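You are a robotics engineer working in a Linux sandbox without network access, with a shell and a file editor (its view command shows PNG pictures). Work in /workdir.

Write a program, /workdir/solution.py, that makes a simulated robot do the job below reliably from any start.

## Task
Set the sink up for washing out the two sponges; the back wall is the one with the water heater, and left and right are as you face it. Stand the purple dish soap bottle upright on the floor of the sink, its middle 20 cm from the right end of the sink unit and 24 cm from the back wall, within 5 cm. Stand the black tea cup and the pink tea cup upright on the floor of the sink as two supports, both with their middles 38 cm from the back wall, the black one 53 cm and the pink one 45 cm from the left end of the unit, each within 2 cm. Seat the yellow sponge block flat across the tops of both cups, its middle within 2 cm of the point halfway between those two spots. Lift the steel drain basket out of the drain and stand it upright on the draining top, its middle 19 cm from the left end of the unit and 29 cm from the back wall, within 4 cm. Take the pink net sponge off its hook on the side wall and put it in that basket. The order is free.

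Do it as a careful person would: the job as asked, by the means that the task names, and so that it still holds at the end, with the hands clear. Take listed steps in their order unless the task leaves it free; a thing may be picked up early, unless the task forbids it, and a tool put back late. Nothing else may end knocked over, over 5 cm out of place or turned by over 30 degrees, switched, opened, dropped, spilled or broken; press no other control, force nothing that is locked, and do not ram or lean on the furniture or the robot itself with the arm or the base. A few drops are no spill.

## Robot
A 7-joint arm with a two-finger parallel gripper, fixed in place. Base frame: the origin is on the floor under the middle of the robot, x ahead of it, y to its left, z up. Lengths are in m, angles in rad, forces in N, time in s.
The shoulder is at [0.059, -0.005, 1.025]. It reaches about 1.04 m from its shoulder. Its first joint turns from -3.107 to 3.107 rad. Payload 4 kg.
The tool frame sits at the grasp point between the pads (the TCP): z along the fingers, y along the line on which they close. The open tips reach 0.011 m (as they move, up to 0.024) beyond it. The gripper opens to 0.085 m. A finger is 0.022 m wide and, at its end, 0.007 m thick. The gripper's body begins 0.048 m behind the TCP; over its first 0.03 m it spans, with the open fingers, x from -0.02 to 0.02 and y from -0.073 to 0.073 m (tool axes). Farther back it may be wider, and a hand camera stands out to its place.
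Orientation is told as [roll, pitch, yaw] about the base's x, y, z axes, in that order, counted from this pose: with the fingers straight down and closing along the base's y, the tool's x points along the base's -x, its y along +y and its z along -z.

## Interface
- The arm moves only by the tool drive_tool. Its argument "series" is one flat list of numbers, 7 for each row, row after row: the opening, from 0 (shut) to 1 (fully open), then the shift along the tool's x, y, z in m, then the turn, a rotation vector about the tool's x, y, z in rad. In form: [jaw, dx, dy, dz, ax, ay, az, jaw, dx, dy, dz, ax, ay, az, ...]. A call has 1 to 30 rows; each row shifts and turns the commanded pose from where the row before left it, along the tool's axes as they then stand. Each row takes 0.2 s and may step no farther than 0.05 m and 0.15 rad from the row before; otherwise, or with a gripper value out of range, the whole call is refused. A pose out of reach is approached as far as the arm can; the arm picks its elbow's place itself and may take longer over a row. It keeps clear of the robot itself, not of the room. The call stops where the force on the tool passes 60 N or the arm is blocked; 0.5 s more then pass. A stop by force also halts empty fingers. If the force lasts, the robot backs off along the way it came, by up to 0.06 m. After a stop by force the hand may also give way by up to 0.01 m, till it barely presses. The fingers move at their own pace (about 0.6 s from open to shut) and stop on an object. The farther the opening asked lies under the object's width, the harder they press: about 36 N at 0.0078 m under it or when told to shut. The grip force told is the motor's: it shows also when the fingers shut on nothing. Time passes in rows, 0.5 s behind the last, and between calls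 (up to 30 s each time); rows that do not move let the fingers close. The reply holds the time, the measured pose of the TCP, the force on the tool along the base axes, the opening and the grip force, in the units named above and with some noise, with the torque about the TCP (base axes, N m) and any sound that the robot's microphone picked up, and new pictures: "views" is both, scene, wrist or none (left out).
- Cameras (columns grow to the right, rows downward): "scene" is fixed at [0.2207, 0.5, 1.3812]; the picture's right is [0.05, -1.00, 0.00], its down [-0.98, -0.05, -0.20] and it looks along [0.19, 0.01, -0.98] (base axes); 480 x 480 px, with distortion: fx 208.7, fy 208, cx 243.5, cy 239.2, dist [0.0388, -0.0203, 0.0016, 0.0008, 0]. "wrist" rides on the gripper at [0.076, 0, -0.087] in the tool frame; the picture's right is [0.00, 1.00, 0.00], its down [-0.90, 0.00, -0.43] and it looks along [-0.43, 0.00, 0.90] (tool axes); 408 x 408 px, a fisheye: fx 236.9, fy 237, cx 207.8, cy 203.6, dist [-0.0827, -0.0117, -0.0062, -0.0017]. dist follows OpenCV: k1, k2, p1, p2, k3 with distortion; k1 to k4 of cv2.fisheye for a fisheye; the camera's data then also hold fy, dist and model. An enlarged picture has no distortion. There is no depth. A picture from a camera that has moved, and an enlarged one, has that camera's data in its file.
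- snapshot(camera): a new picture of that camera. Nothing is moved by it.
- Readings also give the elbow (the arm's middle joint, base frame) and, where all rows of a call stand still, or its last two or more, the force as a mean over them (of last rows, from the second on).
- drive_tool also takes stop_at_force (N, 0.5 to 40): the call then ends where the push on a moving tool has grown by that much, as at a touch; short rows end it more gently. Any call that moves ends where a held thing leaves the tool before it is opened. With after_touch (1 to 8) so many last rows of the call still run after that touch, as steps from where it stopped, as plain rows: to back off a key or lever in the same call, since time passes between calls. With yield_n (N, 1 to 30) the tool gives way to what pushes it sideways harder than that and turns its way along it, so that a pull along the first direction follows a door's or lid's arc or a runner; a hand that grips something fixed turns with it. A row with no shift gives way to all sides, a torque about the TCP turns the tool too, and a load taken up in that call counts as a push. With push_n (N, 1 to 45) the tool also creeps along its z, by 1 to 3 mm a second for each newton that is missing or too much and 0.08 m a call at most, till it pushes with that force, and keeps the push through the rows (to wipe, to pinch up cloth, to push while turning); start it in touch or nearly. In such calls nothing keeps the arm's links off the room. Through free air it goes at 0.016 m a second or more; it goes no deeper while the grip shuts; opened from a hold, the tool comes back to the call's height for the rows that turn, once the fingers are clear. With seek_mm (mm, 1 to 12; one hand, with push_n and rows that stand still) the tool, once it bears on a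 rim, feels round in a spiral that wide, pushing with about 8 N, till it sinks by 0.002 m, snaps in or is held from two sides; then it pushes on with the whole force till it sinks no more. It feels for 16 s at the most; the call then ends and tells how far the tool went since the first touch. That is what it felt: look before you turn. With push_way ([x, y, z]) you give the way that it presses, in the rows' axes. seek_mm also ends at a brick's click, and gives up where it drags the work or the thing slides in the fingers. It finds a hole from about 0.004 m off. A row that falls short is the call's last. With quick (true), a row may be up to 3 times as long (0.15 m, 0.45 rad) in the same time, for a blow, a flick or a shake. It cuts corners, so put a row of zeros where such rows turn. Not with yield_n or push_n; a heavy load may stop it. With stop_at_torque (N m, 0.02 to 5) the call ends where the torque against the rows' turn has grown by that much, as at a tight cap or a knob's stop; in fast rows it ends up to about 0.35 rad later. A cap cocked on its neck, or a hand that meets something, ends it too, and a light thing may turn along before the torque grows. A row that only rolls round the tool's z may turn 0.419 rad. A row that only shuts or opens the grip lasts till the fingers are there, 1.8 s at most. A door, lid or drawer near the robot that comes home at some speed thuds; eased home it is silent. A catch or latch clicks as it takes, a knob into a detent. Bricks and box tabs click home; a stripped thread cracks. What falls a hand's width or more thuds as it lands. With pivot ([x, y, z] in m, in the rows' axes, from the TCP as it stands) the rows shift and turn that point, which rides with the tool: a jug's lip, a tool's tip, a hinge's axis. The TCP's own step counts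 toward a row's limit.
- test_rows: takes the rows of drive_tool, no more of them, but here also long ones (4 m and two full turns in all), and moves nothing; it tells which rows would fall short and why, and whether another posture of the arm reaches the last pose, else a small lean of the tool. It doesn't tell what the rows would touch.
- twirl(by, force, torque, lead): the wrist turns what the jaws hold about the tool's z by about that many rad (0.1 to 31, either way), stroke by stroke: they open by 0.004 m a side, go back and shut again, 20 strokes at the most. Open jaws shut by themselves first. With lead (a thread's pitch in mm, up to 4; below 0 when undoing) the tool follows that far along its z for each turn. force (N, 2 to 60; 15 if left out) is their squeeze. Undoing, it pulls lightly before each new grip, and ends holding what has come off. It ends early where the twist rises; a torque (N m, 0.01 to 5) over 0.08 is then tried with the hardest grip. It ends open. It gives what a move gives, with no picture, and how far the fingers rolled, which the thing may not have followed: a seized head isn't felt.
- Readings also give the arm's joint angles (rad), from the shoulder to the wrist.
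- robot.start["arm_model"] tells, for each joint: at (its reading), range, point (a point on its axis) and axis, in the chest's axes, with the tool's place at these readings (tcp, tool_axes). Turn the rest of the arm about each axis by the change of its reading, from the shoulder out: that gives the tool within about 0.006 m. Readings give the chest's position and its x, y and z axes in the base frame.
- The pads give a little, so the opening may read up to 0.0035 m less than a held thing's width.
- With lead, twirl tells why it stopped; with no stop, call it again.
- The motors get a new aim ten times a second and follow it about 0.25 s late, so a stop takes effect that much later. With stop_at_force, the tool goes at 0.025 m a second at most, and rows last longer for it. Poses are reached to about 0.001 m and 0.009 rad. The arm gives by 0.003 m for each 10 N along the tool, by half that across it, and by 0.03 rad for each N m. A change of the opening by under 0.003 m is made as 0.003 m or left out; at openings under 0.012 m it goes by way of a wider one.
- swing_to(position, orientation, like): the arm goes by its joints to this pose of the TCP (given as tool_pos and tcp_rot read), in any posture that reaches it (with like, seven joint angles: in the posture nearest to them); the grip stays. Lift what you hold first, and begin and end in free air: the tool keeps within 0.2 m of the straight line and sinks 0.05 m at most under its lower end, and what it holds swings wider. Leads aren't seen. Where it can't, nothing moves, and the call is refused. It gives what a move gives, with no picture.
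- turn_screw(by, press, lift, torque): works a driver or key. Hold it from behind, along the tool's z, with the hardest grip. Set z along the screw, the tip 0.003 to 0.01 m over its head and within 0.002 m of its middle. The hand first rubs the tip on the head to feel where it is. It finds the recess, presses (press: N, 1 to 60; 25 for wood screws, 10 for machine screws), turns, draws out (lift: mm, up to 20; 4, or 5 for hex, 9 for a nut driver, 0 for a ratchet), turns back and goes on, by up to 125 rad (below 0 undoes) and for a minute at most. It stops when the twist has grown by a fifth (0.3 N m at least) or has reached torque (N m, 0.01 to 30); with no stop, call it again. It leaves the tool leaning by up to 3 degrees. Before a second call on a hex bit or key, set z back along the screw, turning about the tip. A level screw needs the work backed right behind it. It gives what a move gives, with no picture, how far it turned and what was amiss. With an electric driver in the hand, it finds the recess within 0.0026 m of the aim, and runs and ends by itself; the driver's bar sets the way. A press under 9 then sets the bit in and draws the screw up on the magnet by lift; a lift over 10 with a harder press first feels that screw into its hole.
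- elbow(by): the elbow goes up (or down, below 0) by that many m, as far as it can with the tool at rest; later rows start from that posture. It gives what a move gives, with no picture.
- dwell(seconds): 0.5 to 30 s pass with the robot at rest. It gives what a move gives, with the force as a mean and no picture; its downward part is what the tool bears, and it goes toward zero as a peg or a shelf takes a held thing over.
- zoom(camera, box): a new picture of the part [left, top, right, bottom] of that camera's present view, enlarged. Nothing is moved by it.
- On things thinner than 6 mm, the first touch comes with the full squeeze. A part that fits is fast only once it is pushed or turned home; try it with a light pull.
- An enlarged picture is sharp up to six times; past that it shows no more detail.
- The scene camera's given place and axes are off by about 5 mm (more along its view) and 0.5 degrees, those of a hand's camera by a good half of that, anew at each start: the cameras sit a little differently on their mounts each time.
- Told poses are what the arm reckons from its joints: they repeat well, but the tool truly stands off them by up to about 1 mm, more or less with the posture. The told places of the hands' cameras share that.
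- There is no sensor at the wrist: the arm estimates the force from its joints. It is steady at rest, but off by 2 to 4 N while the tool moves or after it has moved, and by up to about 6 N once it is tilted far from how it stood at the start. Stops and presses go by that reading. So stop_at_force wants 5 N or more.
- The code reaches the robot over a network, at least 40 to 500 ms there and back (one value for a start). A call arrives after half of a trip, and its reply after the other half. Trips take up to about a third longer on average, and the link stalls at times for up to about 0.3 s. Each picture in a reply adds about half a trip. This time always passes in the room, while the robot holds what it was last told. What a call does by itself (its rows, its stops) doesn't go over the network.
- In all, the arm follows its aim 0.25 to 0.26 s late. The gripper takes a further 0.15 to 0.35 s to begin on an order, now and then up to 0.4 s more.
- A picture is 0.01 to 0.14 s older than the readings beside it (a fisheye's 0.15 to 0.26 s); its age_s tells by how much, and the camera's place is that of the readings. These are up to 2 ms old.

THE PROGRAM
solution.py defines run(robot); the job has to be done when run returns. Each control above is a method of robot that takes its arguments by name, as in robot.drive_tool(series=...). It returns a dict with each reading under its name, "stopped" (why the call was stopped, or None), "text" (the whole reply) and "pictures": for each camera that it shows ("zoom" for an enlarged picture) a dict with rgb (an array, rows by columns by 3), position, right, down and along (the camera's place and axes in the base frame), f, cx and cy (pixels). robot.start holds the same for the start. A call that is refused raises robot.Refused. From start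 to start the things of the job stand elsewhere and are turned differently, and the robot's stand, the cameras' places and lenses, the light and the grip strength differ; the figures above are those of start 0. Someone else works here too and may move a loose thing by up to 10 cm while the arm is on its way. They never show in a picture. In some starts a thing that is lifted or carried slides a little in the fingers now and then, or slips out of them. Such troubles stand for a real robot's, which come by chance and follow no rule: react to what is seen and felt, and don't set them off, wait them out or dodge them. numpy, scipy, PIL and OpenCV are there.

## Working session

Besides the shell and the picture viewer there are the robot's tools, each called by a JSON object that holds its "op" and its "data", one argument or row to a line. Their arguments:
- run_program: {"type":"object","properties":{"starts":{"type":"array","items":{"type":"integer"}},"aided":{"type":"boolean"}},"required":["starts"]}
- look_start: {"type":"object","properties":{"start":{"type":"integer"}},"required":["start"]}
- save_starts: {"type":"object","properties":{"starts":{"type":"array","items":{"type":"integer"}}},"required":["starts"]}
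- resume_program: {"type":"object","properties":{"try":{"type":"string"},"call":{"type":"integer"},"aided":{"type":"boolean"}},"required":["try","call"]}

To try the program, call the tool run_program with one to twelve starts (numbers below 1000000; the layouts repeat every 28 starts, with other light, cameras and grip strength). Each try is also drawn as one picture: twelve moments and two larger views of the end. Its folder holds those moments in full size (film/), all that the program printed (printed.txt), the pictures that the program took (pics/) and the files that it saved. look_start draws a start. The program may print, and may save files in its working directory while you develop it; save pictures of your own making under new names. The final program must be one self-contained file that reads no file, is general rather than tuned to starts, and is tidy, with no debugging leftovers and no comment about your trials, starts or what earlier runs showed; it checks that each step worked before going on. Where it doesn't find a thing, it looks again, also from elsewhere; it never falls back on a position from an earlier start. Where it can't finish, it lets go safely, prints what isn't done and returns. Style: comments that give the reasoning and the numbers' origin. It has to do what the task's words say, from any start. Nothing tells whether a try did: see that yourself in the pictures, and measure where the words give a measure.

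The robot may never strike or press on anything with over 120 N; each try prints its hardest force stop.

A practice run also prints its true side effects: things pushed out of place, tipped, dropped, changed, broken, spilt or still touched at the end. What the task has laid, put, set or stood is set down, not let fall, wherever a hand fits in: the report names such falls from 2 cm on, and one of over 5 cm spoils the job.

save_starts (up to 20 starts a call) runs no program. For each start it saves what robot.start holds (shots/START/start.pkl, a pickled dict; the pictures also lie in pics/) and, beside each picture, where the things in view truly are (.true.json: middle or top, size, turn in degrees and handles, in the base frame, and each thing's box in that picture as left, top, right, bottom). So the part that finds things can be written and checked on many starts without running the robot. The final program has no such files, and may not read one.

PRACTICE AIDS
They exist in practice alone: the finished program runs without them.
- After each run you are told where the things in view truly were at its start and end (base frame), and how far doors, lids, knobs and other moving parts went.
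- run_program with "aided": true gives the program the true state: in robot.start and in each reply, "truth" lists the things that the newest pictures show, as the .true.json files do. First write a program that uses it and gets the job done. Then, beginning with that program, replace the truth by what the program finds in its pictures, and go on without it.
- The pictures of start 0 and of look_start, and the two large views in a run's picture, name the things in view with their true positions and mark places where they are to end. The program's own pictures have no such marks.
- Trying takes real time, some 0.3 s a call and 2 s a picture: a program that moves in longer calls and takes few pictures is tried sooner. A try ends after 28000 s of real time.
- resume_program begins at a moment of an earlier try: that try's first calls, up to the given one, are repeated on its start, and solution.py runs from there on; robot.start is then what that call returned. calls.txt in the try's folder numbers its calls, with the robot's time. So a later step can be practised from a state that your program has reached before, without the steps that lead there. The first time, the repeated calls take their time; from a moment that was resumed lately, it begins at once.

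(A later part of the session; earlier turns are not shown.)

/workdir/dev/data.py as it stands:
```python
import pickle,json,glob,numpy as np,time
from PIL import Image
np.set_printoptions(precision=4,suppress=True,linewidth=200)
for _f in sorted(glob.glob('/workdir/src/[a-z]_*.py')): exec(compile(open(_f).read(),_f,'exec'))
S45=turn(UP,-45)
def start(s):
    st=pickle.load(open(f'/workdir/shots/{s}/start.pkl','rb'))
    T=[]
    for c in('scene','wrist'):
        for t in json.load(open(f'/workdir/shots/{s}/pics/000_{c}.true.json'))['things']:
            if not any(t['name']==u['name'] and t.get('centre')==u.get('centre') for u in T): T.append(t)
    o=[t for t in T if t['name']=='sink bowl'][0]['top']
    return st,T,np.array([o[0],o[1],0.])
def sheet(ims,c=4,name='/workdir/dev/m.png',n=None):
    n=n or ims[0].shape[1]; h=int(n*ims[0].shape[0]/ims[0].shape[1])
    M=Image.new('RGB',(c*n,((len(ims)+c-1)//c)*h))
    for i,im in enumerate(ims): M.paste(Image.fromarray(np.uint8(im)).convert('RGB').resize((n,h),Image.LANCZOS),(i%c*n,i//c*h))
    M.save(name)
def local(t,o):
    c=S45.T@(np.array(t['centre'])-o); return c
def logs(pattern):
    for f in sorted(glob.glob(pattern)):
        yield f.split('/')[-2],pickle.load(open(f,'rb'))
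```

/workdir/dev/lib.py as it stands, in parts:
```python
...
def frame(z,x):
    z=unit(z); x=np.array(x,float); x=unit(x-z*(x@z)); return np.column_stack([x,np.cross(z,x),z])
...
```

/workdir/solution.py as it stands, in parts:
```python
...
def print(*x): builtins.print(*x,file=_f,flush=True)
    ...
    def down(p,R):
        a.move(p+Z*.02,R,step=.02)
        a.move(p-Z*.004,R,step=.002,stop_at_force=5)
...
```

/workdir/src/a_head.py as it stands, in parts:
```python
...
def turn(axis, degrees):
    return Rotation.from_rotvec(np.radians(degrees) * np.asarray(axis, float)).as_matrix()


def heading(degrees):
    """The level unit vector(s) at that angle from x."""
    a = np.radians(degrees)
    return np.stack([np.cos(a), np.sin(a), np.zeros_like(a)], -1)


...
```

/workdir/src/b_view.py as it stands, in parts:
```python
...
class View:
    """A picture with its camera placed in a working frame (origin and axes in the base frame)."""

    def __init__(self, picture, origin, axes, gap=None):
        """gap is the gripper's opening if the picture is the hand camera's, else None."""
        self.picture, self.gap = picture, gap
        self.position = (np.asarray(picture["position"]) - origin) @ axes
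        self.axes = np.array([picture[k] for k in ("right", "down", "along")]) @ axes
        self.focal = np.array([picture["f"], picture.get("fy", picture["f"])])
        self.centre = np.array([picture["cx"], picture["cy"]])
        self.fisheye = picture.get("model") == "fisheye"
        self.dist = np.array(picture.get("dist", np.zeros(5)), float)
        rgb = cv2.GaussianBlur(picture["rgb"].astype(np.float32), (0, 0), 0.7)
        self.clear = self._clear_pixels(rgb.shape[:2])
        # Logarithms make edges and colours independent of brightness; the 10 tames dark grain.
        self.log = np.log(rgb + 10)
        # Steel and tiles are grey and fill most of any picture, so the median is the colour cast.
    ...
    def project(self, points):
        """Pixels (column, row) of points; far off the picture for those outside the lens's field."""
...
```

View /workdir/dev/m.png

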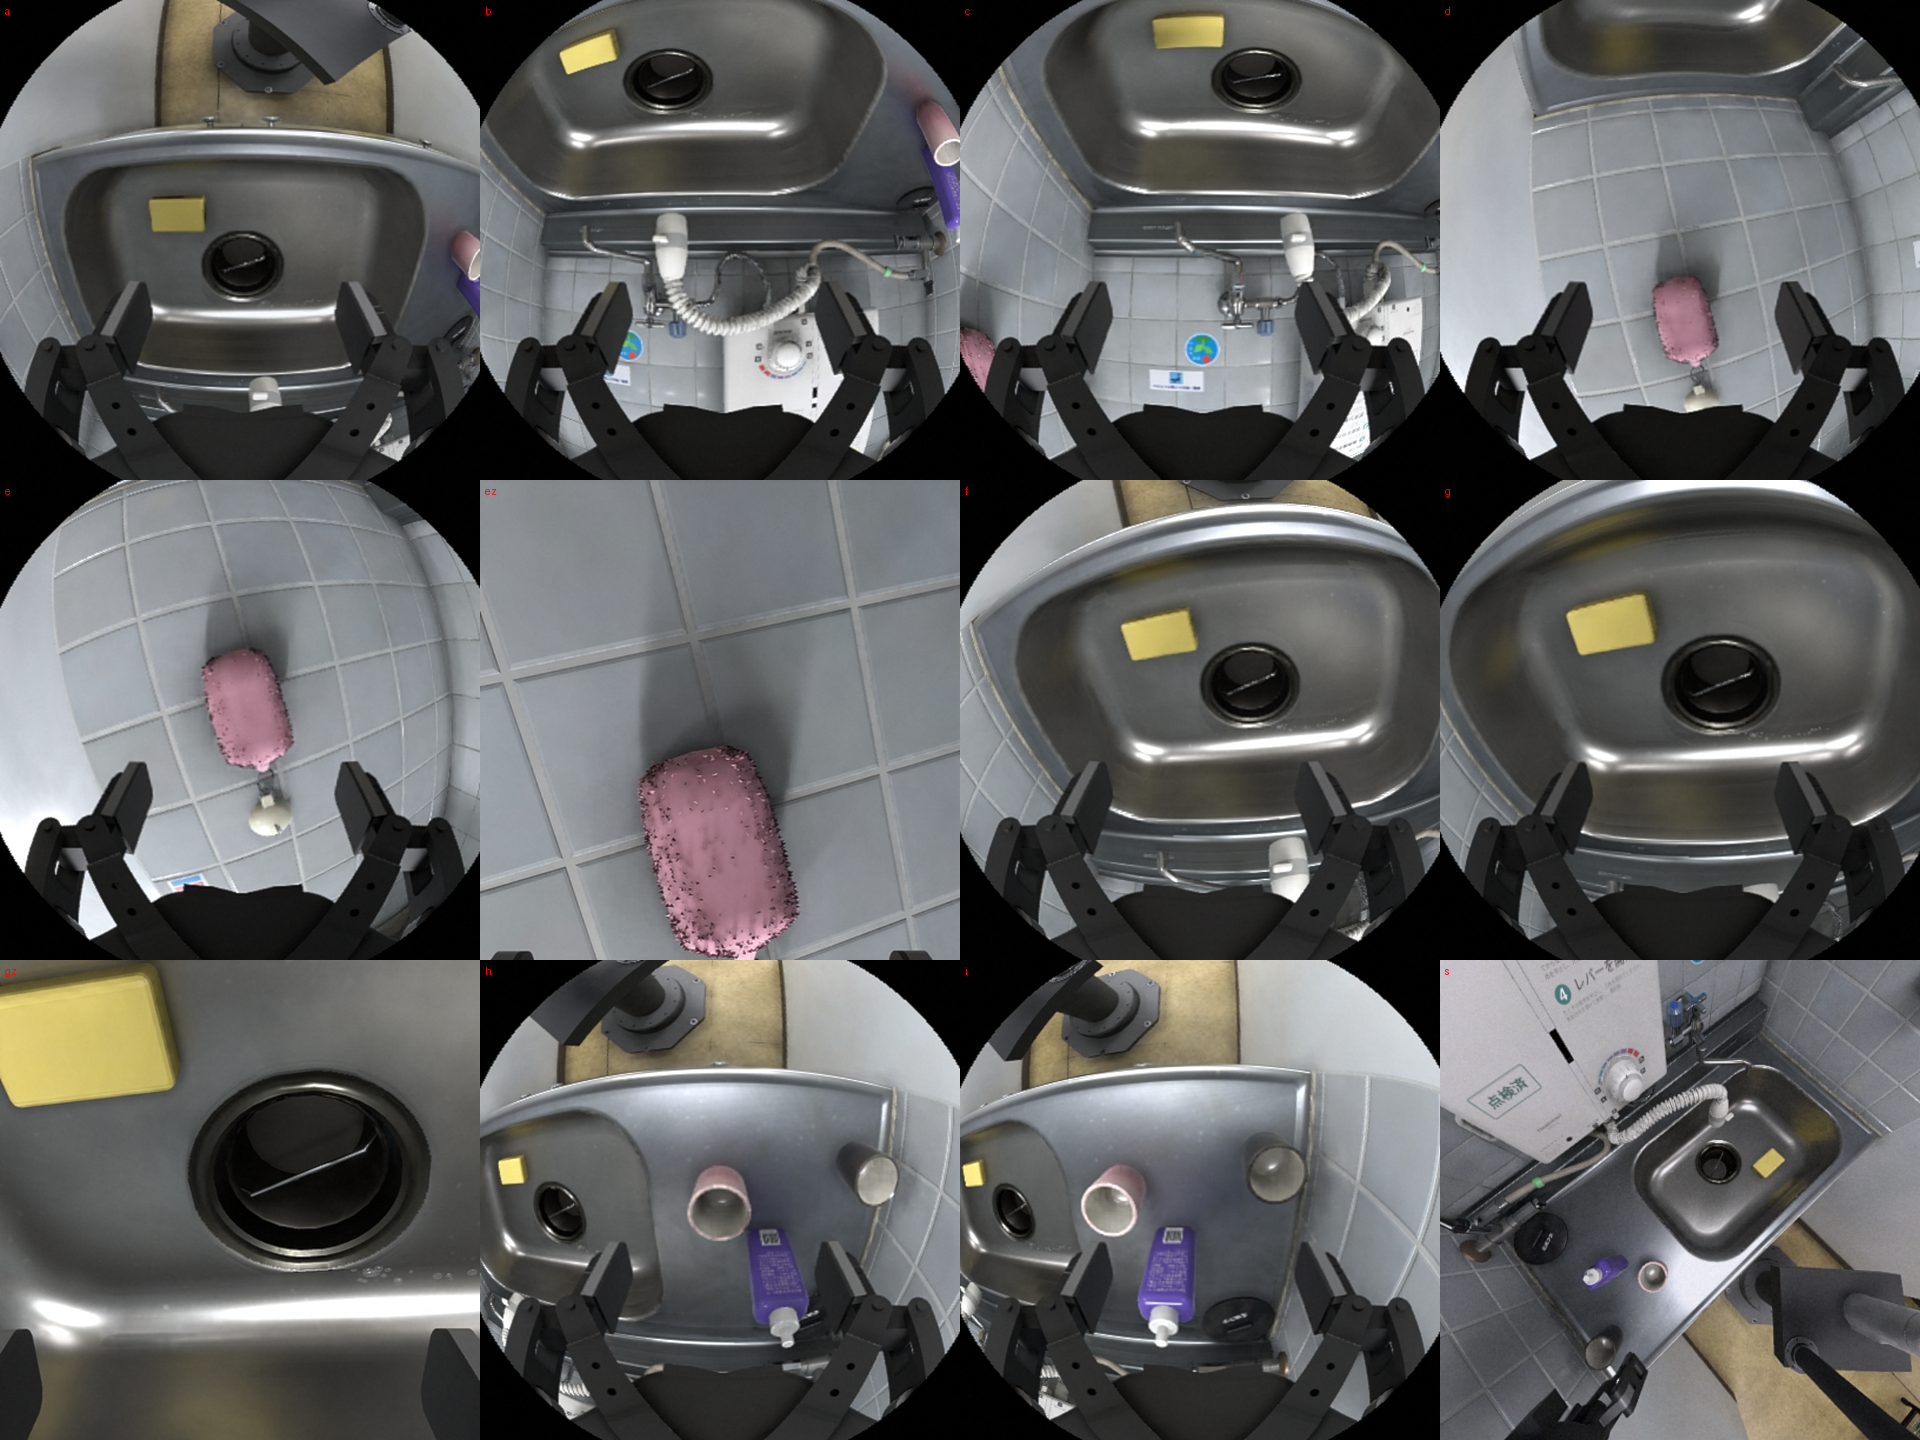

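```bash
cd /workdir; cat > dev/t_shape.py <<'E'
exec(open('/workdir/dev/data.py').read())
def rings(sections):
    out=[]
    for z,a,b,c in sections:
        arc=heading(np.arange(24)*15+7.5)
        out.append(arc*c+np.sign(arc)*[a-c,b-c,0]+z*UP)
    return np.array(out)
st,T,o=start(0)
for t in T[:9]: print(t['name'],local(t,o) if 'centre' in t else '',t.get('yaw'))
L4=pickle.load(open('runs/004_start0/log.pkl','rb'));L5=pickle.load(open('runs/005_start0/log.pkl','rb'));L6=pickle.load(open('runs/006_start0/log.pkl','rb'))
def get(L,t,i=0): return [p for p in L if p['tag']==t][i]
def over(p,parts,pos,yaw,half=.12):
    v=View(p,p['o'],S45,.085); K=6
    im=cv2.resize((255*(p['rgb']/255)**.7).astype(np.uint8),None,fx=K,fy=K,interpolation=cv2.INTER_CUBIC)
    allp=[]
    for s in parts:
        P=rings(s).reshape(-1,3)@turn(UP,yaw).T+pos; px=(v.project(P)+.5)*K; allp.append(px)
        cv2.polylines(im,[cv2.convexHull(np.int32(px))],True,(0,255,0),1)
    px=np.vstack(allp); c=(px.min(0)+px.max(0))/2; h=(px.max(0)-px.min(0)).max()*.6
    return cv2.getRectSubPix(im,(int(2*h),int(2*h)),tuple(c))
b=[t for t in T if t['name']=='dish soap bottle'][0]; bp=local(b,o); bp[2]=.8
BODY=[(0,.029,.02,.008),(.142,.029,.02,.008),(.152,.02,.015,.012)];CAP=[(.152,.014,.014,.014),(.172,.014,.014,.014)];NOZ=[(.172,.006,.006,.006),(.189,.006,.006,.006)]
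ims=[over(p,[BODY,CAP,NOZ],bp,b['yaw']+45) for p in(get(L4,'h'),get(L4,'i'),get(L6,'survey'),get(L6,'b0'))]
NET=[(0,.008,.022,.008),(.008,.014,.029,.012),(.03,.02,.033,.016),(.06,.022,.034,.018),(.085,.02,.033,.016),(.107,.014,.029,.012),(.114,.008,.02,.008)]
n=[t for t in T if t['name']=='net sponge'][0]; np_=local(n,o); np_[2]=1.09
ims+=[over(p,[NET],np_,0) for p in(get(L4,'d'),get(L4,'e'),get(L6,'n0'),get(L6,'n1'))]
ims+=[over(p,[NET],np_,0) for p in L5 if p['tag'] in('c','d','e','f')]
CUP=[(0,.024,.024,.024),(.02,.029,.029,.029),(.078,.0325,.0325,.0325)]
for t in T:
    if t['name']=='tea cup':
        c=local(t,o);c[2]=.8; ims+=[over(p,[CUP],c,0) for p in(get(L4,'h'),get(L6,'survey'))]
sheet(ims,n=480)
E
python dev/t_shape.py
```

```text
dish soap bottle [-0.4603 -0.0106  0.894 ] 136.0
sink bowl  -45.0
tea cup [-0.5749 -0.1308  0.839 ] -88.0
tea cup [-0.396  -0.0905  0.839 ] -45.0
kitchen sponge [ 0.1245 -0.0806  0.655 ] None
drain basket [0.0021 0.0474 0.588 ] -25.0
draining top  -45.0
net sponge [ 0.326  -0.0757  1.163 ] -40.0
heater outlet lever [-0.0219  0.0615  0.94  ] None
```

View /workdir/dev/m.png

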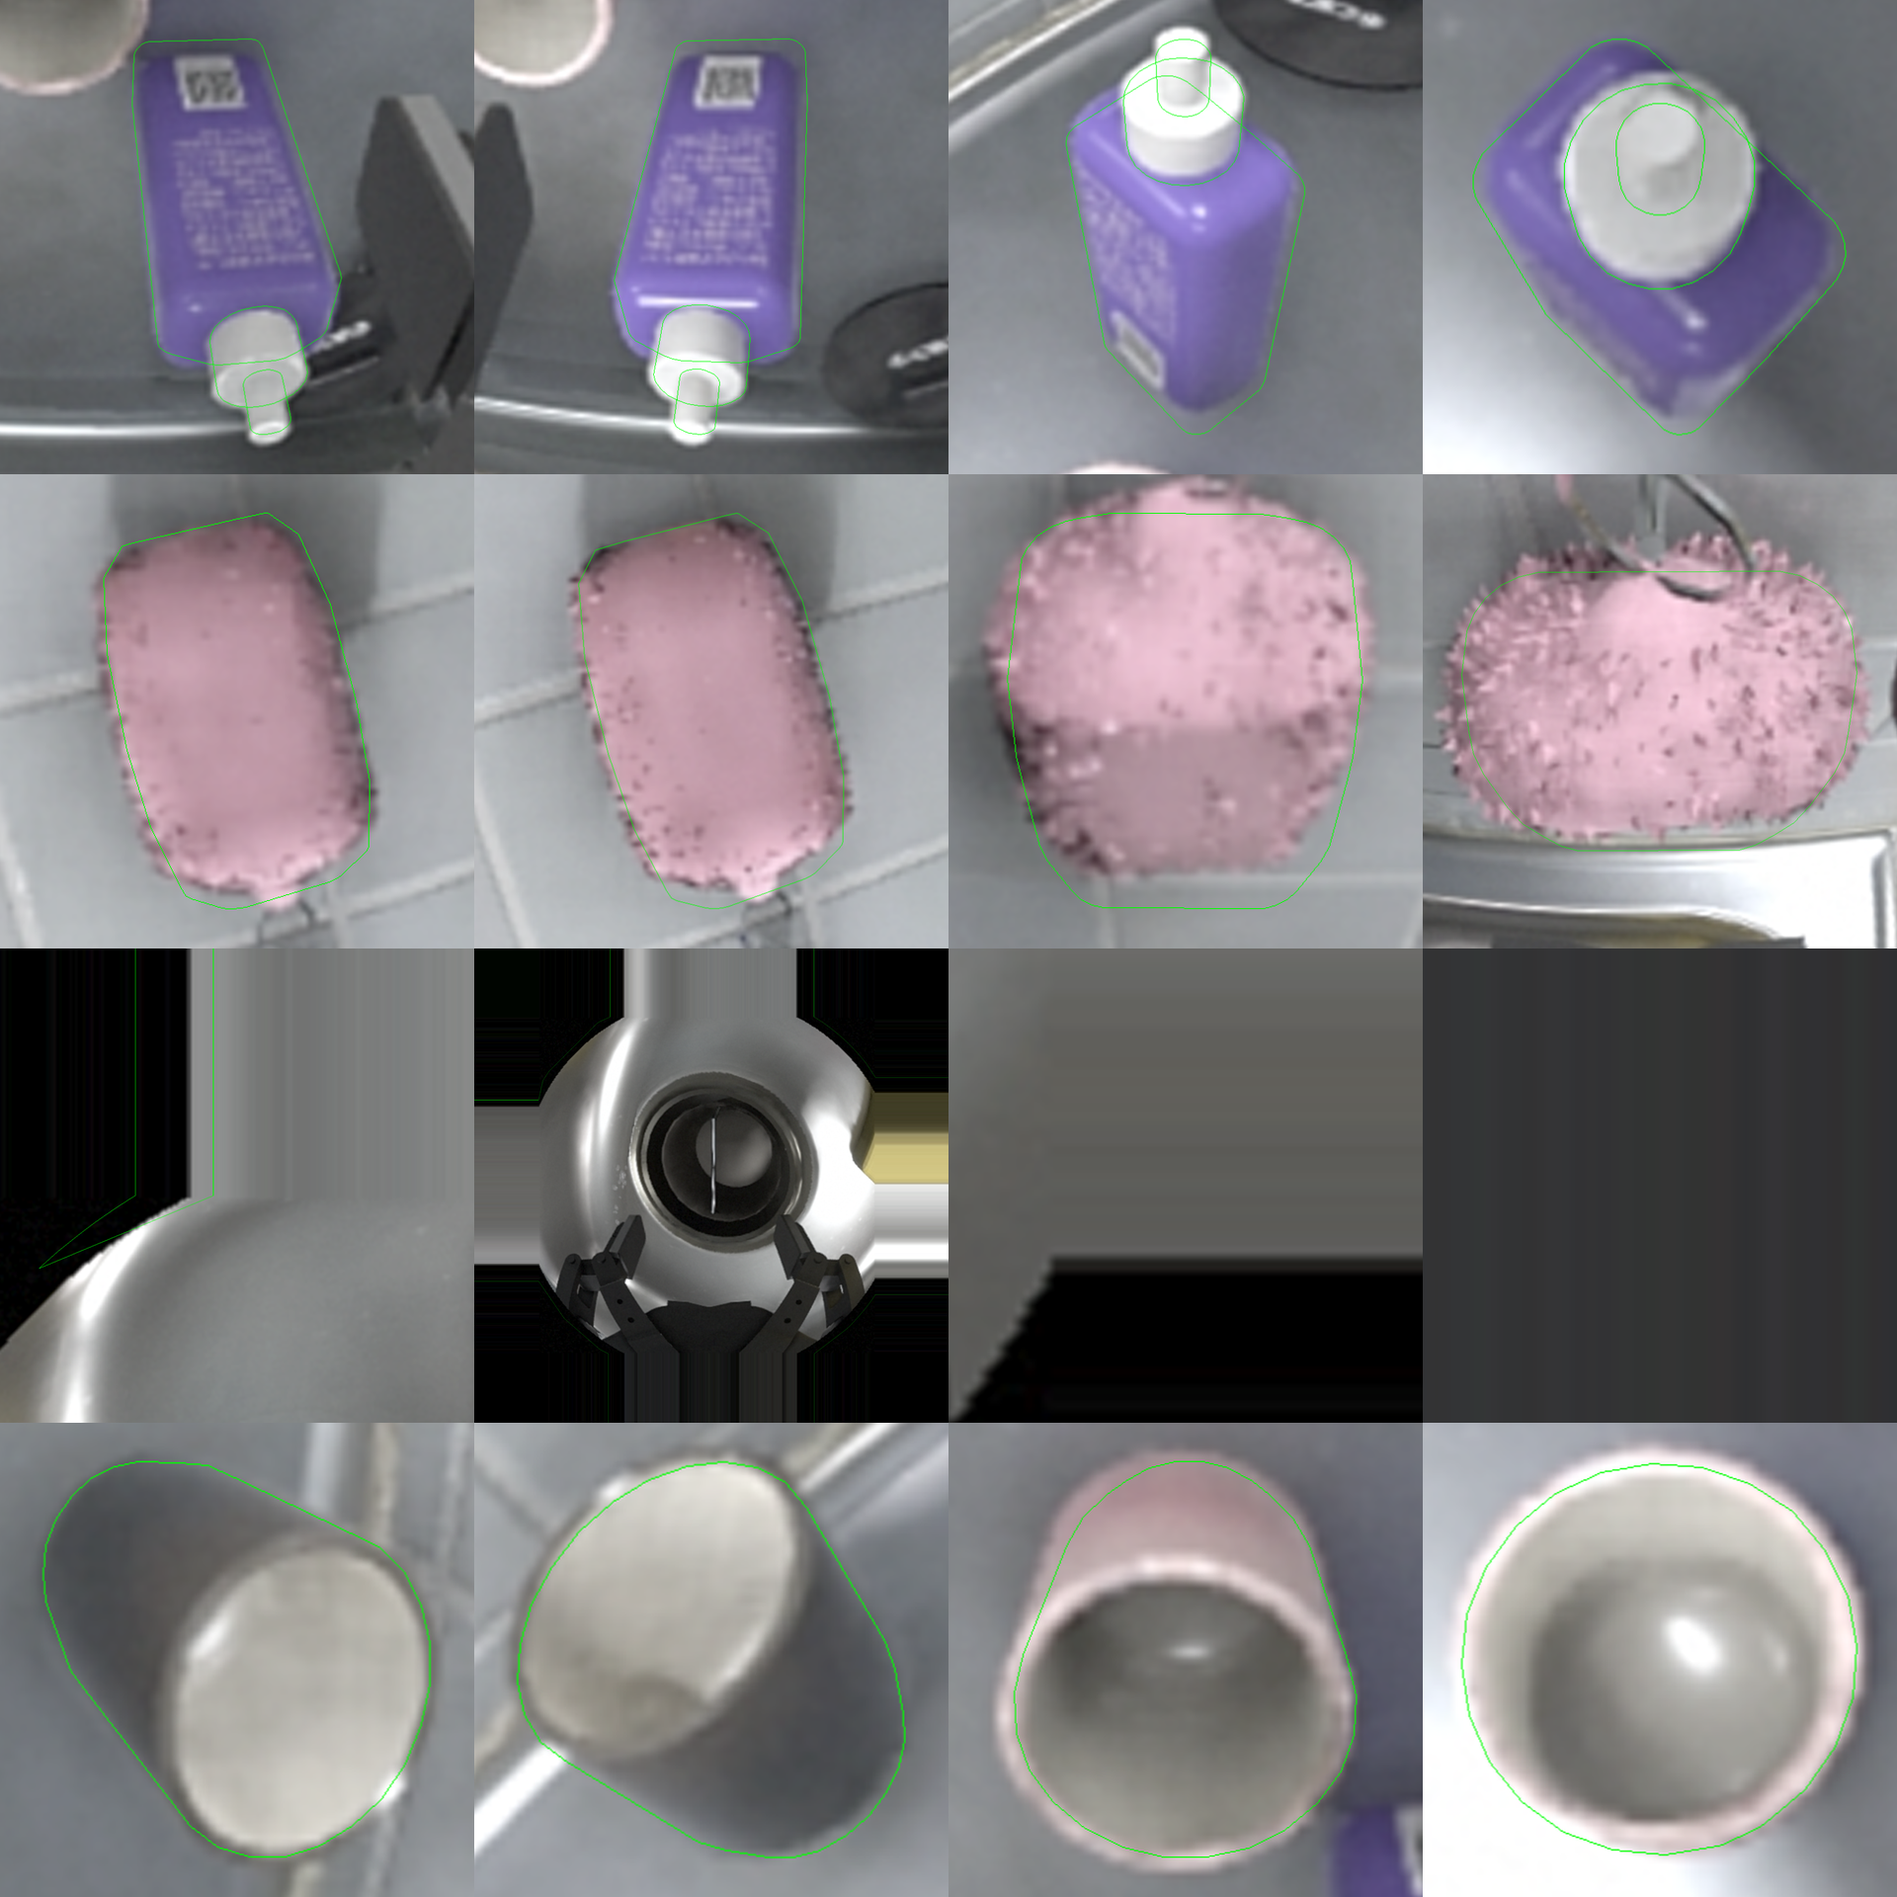

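```bash
cd /workdir; cat > src/a_head.py <<'E'
"""Sets the sink up for washing out the two sponges.

The program first finds the sink unit in its pictures and from then on works in the unit's frame:
the origin is on the room's floor under the middle of the bowl, x runs to the right, y towards
the back wall and z up. Poses are 4 x 4 matrices. Lengths are in m and angles in degrees, except
where the robot wants rad.

Each thing is looked for, looked at again from close by and between the open fingers, gripped,
checked in the hand, carried low, set down by touch and looked at once more. Whatever is then
not as the task asks is taken up again.
"""
import copy

import cv2
import numpy as np
from numpy.linalg import inv
from scipy import ndimage, optimize
from scipy.spatial.transform import Rotation

# ------------------------------------------------------------------------------------------------
# The sink unit and the task. The unit's dimensions were triangulated from hand-camera pictures.
# ------------------------------------------------------------------------------------------------
TOP_Z, FLOOR_Z = 0.80, 0.64                     # draining top and floor of the bowl
LEFT_END, RIGHT_END, BACK_WALL, FRONT_EDGE = -0.635, 0.354, 0.309, -0.243
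BOWL_HALF, BOWL_CORNER = np.array([0.299, 0.203]), 0.108    # the rim, a rounded rectangle
DRAIN, DRAIN_RADIUS, FLANGE_RADIUS = np.array([0.002, 0.048]), 0.066, 0.085
DRAIN_SEAT_Z = 0.549                            # the basket's foot while it hangs in the drain

BOTTLE_SPOT = np.array([RIGHT_END - 0.20, BACK_WALL - 0.24, FLOOR_Z])
BLACK_SPOT = np.array([LEFT_END + 0.53, BACK_WALL - 0.38, FLOOR_Z])
PINK_SPOT = np.array([LEFT_END + 0.45, BACK_WALL - 0.38, FLOOR_Z])
BASKET_SPOT = np.array([LEFT_END + 0.19, BACK_WALL - 0.29, TOP_Z])


class Trouble(Exception):
    """A step did not work. The job goes on from what can then be seen."""


# ------------------------------------------------------------------------------------------------
# Geometry. Most of these work on whole arrays of points, angles or poses.
# ------------------------------------------------------------------------------------------------
X, Y, UP = np.eye(3)


def norm(vectors):
    return np.linalg.norm(vectors, axis=-1)


def heading(degrees):
    """The level unit vector at that angle from x."""
    a = np.radians(degrees)
    return np.stack([np.cos(a), np.sin(a), np.zeros_like(a)], -1)


def bearing(vector):
    return np.degrees(np.arctan2(vector[..., 1], vector[..., 0]))


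def wrapped(degrees):
    return (degrees + 180) % 360 - 180


def shift(vector):
    result = np.tile(np.eye(4), (*np.shape(vector)[:-1], 1, 1))
    result[..., :3, 3] = vector
    return result


def turn(axis, degrees=1.0):
    """The turn about axis by degrees times the axis's length."""
    vectors = np.radians(degrees)[..., None] * axis
    result = shift(0 * vectors)
    result[..., :3, :3] = Rotation.from_rotvec(vectors.reshape(-1, 3)).as_matrix().reshape(
        *vectors.shape, 3)
    return result


def turn_of(pose):
    """A pose's rotation vector, in degrees."""
    return Rotation.from_matrix(pose[..., :3, :3]).as_rotvec(degrees=True)


def placed(pose, points):
    """Points (n by 3) of a pose's own frame, in the frame that the pose is given in."""
    return points @ np.swapaxes(pose[..., :3, :3], -1, -2) + pose[..., None, :3, 3]


def past_corner(a, b):
    """The signed distance from a convex edge, given those from the two faces that meet in it."""
    return np.hypot(np.maximum(a, 0), np.maximum(b, 0)) + np.minimum(np.maximum(a, b), 0)


def outside(points, half, corner):
    """How far the points lie outside a rounded rectangle about the origin, seen from above."""
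    return past_corner(np.abs(points[..., 0]) - half[0] + corner,
                       np.abs(points[..., 1]) - half[1] + corner) - corner


def inside_bowl(points):
    return -outside(points, BOWL_HALF, BOWL_CORNER)


def ground_z(points):
    return np.where(inside_bowl(points) > 0, FLOOR_Z, TOP_Z)


E
cat > src/d_arm.py <<'E'


# ------------------------------------------------------------------------------------------------
# The room, the hand, and ways of the one through the other
# ------------------------------------------------------------------------------------------------
FITTINGS = [            # fixed things as rods: one end, the other end, radius
    ((-0.027, 0.079, 0.91), (-0.033, 0.090, 0.99), 0.027),      # the heater's outlet and its lever
    ((-0.033, 0.090, 0.99), (-0.124, 0.121, 1.00), 0.022),      # its hose
    ((-0.124, 0.121, 1.00), (-0.240, 0.180, 0.97), 0.022),
    ((0.040, 0.220, 0.93), (0.135, 0.140, 0.91), 0.018),        # the cold tap's spout
]
LID = np.array([-0.564, 0.182]), 0.069, 0.826       # the drain's lid on the top: middle, radius, top
FULL_GAP = 0.085
UPPER_ARM, FOREARM, HAND_LENGTH = 0.42, 0.314, 0.31     # between the joints of the arm's model
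MARGIN = 0.04           # kept on the way: a held thing may slide down by some 3 cm unnoticed


def room_distance(points):
    """The signed distance of points from the unit, the walls and all that is fixed to them."""
    x, y, z = np.moveaxis(points, -1, 0)
    # The bowl's wall draws in by 1.5 cm at half depth, and a chamfer stands for its fillet.
    wall, floor = inside_bowl(points) - 0.015 * np.clip((TOP_Z - z) / 0.08, 0, 1), z - FLOOR_Z
    distances = [
        past_corner(wall, z - TOP_Z), past_corner((wall + floor - 0.03) / np.sqrt(2), z - TOP_Z),
        past_corner(DRAIN_RADIUS - norm(points[..., :2] - DRAIN), floor),
        past_corner(norm(points[..., :2] - LID[0]) - LID[1], z - LID[2]),
        x - (LEFT_END - 0.008), RIGHT_END + 0.002 - x, 0.255 - y,       # walls and back ledge
        past_corner(0.19 - y, 0.85 - z),                                # taps, cocks and pipes
        past_corner(past_corner(0.145 - y, 1.0 - z), np.abs(x + 0.25) - 0.15),      # heater
        past_corner(past_corner(0.03 - y, 1.3 - z), x + 0.41)]                      # cloths
    for a, b, radius in FITTINGS:
        offset, along = points - a, np.subtract(b, a)
        share = np.clip(offset @ along / (along @ along), 0, 1)
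        distances.append(norm(offset - share[..., None] * along) - radius)
    return np.min(distances, 0)


def hand_balls(gap):
    """Balls (x, y, z, radius; tool frame) that cover the fingers, the camera and the wrist."""
    y, tip = gap / 2, 0.024 - 0.013 * (gap / FULL_GAP) ** 2     # the tips advance as they close
    side = [(-0.006, y + 0.004, tip - 0.005, 0.005), (0.006, y + 0.004, tip - 0.005, 0.005),
            (0, y + 0.006, tip - 0.022, 0.010), (0, y + 0.012, tip - 0.043, 0.014),
            (0, 0.035 + 0.44 * y, -0.063, 0.020), (0, 0.043, -0.09, 0.021),
            (0, 0.018, -0.07, 0.022), (0.056, 0.026, -0.158, 0.026)]
    middle = [(0.076, 0, -0.092, 0.023), (0.05, 0, -0.112, 0.02), (0.06, 0, -0.158, 0.026),
              (0, 0, -0.115, 0.042), (-0.045, 0, -0.125, 0.02)]
    wrist = [(0, 0, z, 0.047) for z in (-0.16, -0.21, -0.26, -0.31)]
    return np.array(side + [(a, -b, c, r) for a, b, c, r in side] + middle + wrist)


def clearances(poses, balls, things):
    """For each pose and each of the balls that ride with it: the gap to the room and the things."""
    points = placed(poses, balls[:, :3])
    return np.min([room_distance(points), *(t.distance(points) for t in things)], 0) - balls[:, 3]


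def hand_pose(position, side=0.0, pitch=0.0, roll=0.0):
    """The hand with its camera on that side (a bearing); with no pitch or roll it points down.

    Pitch leans the wrist back from the camera's side, so that the camera comes to lie on top.
    """
    lean = np.multiply.outer(roll, X) - np.multiply.outer(pitch, Y)
    return shift(position) @ turn(UP, side) @ turn(lean) @ np.diag([1.0, -1, -1, 1])


def backed(pose, distance):
    """The hand's pose drawn back along its fingers."""
    return pose @ shift(np.multiply.outer(distance, -UP))


def hand_numbers(pose):
    """The arguments of hand_pose for a pose: x, y, z, side, pitch, roll.

    The side is counted from -90 to 270, so that no way leads the camera past the robot's own
    bearing, where the last joint ends.
    """
    up = pose[..., 2, :3] * [1, -1, -1]
    angle = np.degrees(np.arccos(np.clip(up[..., 2], -1, 1)))
    pitch, roll = (up[..., i] * angle / (norm(up[..., :2]) + 1e-12) for i in (0, 1))
    side = bearing((pose @ inv(hand_pose(np.zeros(3), 0.0, pitch, roll)))[..., :3, 0])
    return np.concatenate([pose[..., :3, 3], np.stack([wrapped(side - 90) + 90, pitch, roll], -1)], -1)


def from_numbers(numbers):
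    return hand_pose(numbers[..., :3], *np.moveaxis(numbers[..., 3:], -1, 0))


HOME = hand_pose([-0.15, -0.17, 1.08], 180.0)   # free air in front of the unit's middle


class Arm:
    """The robot, driven in the unit's frame."""

    def __init__(self, robot):
        self.robot, self.reply = robot, robot.start
        self.frame = np.eye(4)                      # the unit's pose in the base frame
        self.opening = min(self.gap, FULL_GAP)      # what the fingers were last asked for

    @property
    def gap(self):
        return self.reply["finger_gap"]

    @property
    def hand(self):
        pose = shift(self.reply["tool_pos"])
        pose[:3, :3] = Rotation.from_euler("xyz", self.reply["tcp_rot"]).as_matrix() * [-1, 1, -1]
        return inv(self.frame) @ pose

    def look(self):
        """A picture of the hand camera, taken once the hand is at rest."""
        return View(self.robot.snapshot(camera="wrist")["pictures"]["wrist"], self.frame, self.gap)

    def awkwardness(self, poses):
        """0 for poses that the arm takes with ease, elbow up; about 1 where it no longer can."""
        model = self.robot.start["arm_model"]
        shoulder = placed(inv(self.frame), np.add([model["point"][1]], self.reply["chest position"]))
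        fingers = poses[..., :3, 2]
        reach = poses[..., :3, 3] - HAND_LENGTH * fingers - shoulder[0]
        span, level, out = norm(reach), norm(reach[..., :2]), bearing(reach)
        corner = (span ** 2 + FOREARM ** 2 - UPPER_ARM ** 2) / (2 * span * FOREARM)
        slope = np.arctan2(reach[..., 2], level) - np.arccos(np.clip(corner, -1, 1))
        ahead, aside = ((fingers * heading(out + a)).sum(-1) for a in (0, 90))
        along = ahead * np.cos(slope) + fingers[..., 2] * np.sin(slope)
        under = ahead * np.sin(slope) - fingers[..., 2] * np.cos(slope)
        excesses = [(span - 0.68) / 0.045, (0.30 - span) / 0.05,    # elbow straight, or folded
                    (0.18 - level) / 0.12,                          # wrist over the shoulder
                    (0.35 - under - np.abs(aside)) / 0.4,           # wrist straight or bent up
                    (-0.2 - along) / 0.2,                           # wrist folded
                    (np.abs(hand_numbers(poses)[..., 3] - out) - 130) / 35]     # last joint's ends
        return (np.maximum(excesses, 0) ** 2).sum(0)

    def follow(self, poses, **options):
        """Drives a row to each of the poses. Gives why it was stopped, or None."""
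        for first in range(0, len(poses), 30):
            chain = np.concatenate([[self.hand], poses[first:first + 30]])
            steps = inv(chain[:-1]) @ chain[1:]
            rows = np.column_stack([np.full(len(steps), self.opening / FULL_GAP), steps[:, :3, 3],
                                    np.radians(turn_of(steps))])
            self.reply = self.robot.drive_tool(series=rows.ravel().tolist(), **options)
            if self.reply["stopped"]:
                break
        return self.reply["stopped"]

    def line(self, target, step=0.01, **options):
        """Moves straight to the pose at an even pace, step m in a row."""
        start = self.hand
        way, spin = target[:3, 3] - start[:3, 3], turn_of(inv(start) @ target)
        count = int(max(norm(way) / step, norm(spin) / 3)) + 1
        shares = np.arange(1, count + 1) / count
        return self.follow(shift(np.outer(shares, way)) @ start @ turn(spin, shares), **options)

    def set_fingers(self, opening):
        """Five rows cover the gripper's delay and its whole stroke."""
        self.opening = opening
        self.follow(np.array([self.hand] * 5))

    def swing_home(self):
        """Goes to HOME by the joints, into the plain posture: elbow up, forearm not twisted."""
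        pose = self.frame @ HOME
        out = np.radians(bearing(pose[:3, 3]))
        like = [out, 0.2, 0.0, 1.55, 0.0, 1.4, np.radians(wrapped(bearing(pose[:3, 0]))) - out]
        angles = Rotation.from_matrix(pose[:3, :3] * [-1, 1, -1]).as_euler("xyz")
        self.reply = self.robot.swing_to(position=pose[:3, 3].tolist(), orientation=angles.tolist(),
                                         like=[float(a) for a in like])

    def twisted(self):
        """Whether the elbow or the forearm has wandered far from the plain posture."""
        joints = self.reply["joint angles"]
        return abs(joints[2]) > 0.7 or abs(joints[4]) > 2.3

    def plan(self, target, balls, things):
        """A short way to the pose that keeps MARGIN where it can, as a list of hand_numbers.

        The way is a chain of points that pull on each other like a rubber band, while all that
        is too near pushes them off. So a held thing skims low over whatever is in its way.
        """
        scale = np.array([1, 1, 1, 0.002, 0.004, 0.004])    # m that a degree counts for
        start, end, home = hand_numbers(np.array([self.hand, target, HOME])) * scale
        length = norm(end - start) + 0.05
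        count = int(np.clip(length / 0.025, 6, 32))

        def pressure(points):
            poses = from_numbers(points / scale)
            near = np.maximum(MARGIN - clearances(poses, balls, things), 0)
            return (1000 * (near ** 2).sum(-1) + 10 * self.awkwardness(poses)) * length / count

        def energy(inner):
            inner = inner.reshape(-1, 6)
            links = np.diff([start, *inner, end], axis=0)
            pressures = pressure(inner + 1e-5 * np.eye(7, 6, -1)[:, None])
            slope = (pressures[1:] - pressures[0]).T / 1e-5
            slope -= 2 * np.diff(links, axis=0) * count / length
            return (links ** 2).sum() * count / length + pressures[0].sum(), slope.ravel()

        shares = np.arange(1, count)[:, None] / count
        straight, bulge = start + shares * (end - start), 4 * shares * (1 - shares)
        ends = clearances(np.array([self.hand, target]), balls, things).min()
        ways = []
        for detour in (0.1 * np.eye(6)[2], home - (start + end) / 2, np.zeros(6)):
            found = optimize.minimize(energy, (straight + bulge * detour).ravel(), jac=True,
                                      method="L-BFGS-B", options={"maxiter": 60, "ftol": 1e-4})
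            way = np.array([start, *found.x.reshape(-1, 6), end]) / scale
            dense = from_numbers(between(way, np.linspace(0, count, 4 * count)))
            if clearances(dense, balls, things).min() > min(0.015, ends - 0.003):
                ways.append((found.fun, way))
                if found.fun < 2 * length:
                    break
        if not ways:
            raise Trouble("found no free way")
        return min(ways, key=lambda w: w[0])[1]

    def travel(self, target, balls, things, pace=1.0):
        """Goes to the pose round all that is in the way. Gives why it was stopped, or None."""
        way = self.plan(target, balls, things)
        links = np.diff(way, axis=0)
        # 2.8 cm or 5 degrees in a mean row: the fastest row is then still within the limits.
        rows = np.r_[0, np.cumsum(np.maximum(norm(links[:, :3]) / 0.028, norm(links[:, 3:]) / 5))]
        total = rows[-1] / pace + 3
        calls = int(total / 30) + 1
        for call in range(calls):
            shares = np.linspace(0, 1, int(total / calls) + 2)[1:]
            eased = (call + shares ** 2 * (3 - 2 * shares)) / calls * rows[-1]
            poses = from_numbers(between(way, np.interp(eased, rows, np.arange(len(way)))))
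            stopped = self.follow(poses)
            if stopped:
                return stopped
            if norm(self.hand[:3, 3] - poses[-1, :3, 3]) > 0.008:
                return "the arm fell short"
        return None


def between(rows, indices):
    """The rows of an array at indices that need not be whole."""
    return np.column_stack([np.interp(indices, np.arange(len(rows)), c) for c in rows.T])
E
python - <<'E'
import re
s=open('/workdir/src/b_view.py').read()
s=s.replace('''    """A picture with its camera placed in a working frame (origin and axes in the base frame)."""

    def __init__(self, picture, origin, axes, gap=None):
        """gap is the gripper's opening if the picture is the hand camera's, else None."""
        self.picture, self.gap = picture, gap
        self.position = (np.asarray(picture["position"]) - origin) @ axes
        self.axes = np.array([picture[k] for k in ("right", "down", "along")]) @ axes
''','''    """A picture with its camera placed in a working frame (a pose in the base frame)."""

    def __init__(self, picture, frame, gap=None):
        """gap is the gripper's opening if the picture is the hand camera's, else None."""
        self.picture, self.gap = picture, gap
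        self.position = (picture["position"] - frame[:3, 3]) @ frame[:3, :3]
        self.axes = np.array([picture[k] for k in ("right", "down", "along")]) @ frame[:3, :3]
''')
open('/workdir/src/b_view.py','w').write(s)
s=open('/workdir/dev/data.py').read()
s=s.replace("S45=turn(UP,-45)","S45=turn(UP,-45)[:3,:3]\ndef frame(o): return shift(o)@turn(UP,-45)")
open('/workdir/dev/data.py','w').write(s)
E
cat dev/t_sink.py
```

```text
exec(open('/workdir/dev/data.py').read())
for s in range(28):
    st,T,o=start(s); t=time.time()
    V=[View(st['pictures']['wrist'],np.zeros(3),np.eye(3),.085),View(st['pictures']['scene'],np.zeros(3),np.eye(3))]
    out=[]
    for vs in (V,V[:1]):
        p,v=find_sink(vs); out.append('%6.1f %6.1f %6.2f  %.2f'%(*(1000*(S45.T@[p[0]-o[0],p[1]-o[1],0]))[:2],p[2]-315,v))
    print(s,*out,'%.1f'%(time.time()-t),sep=' | ')
```

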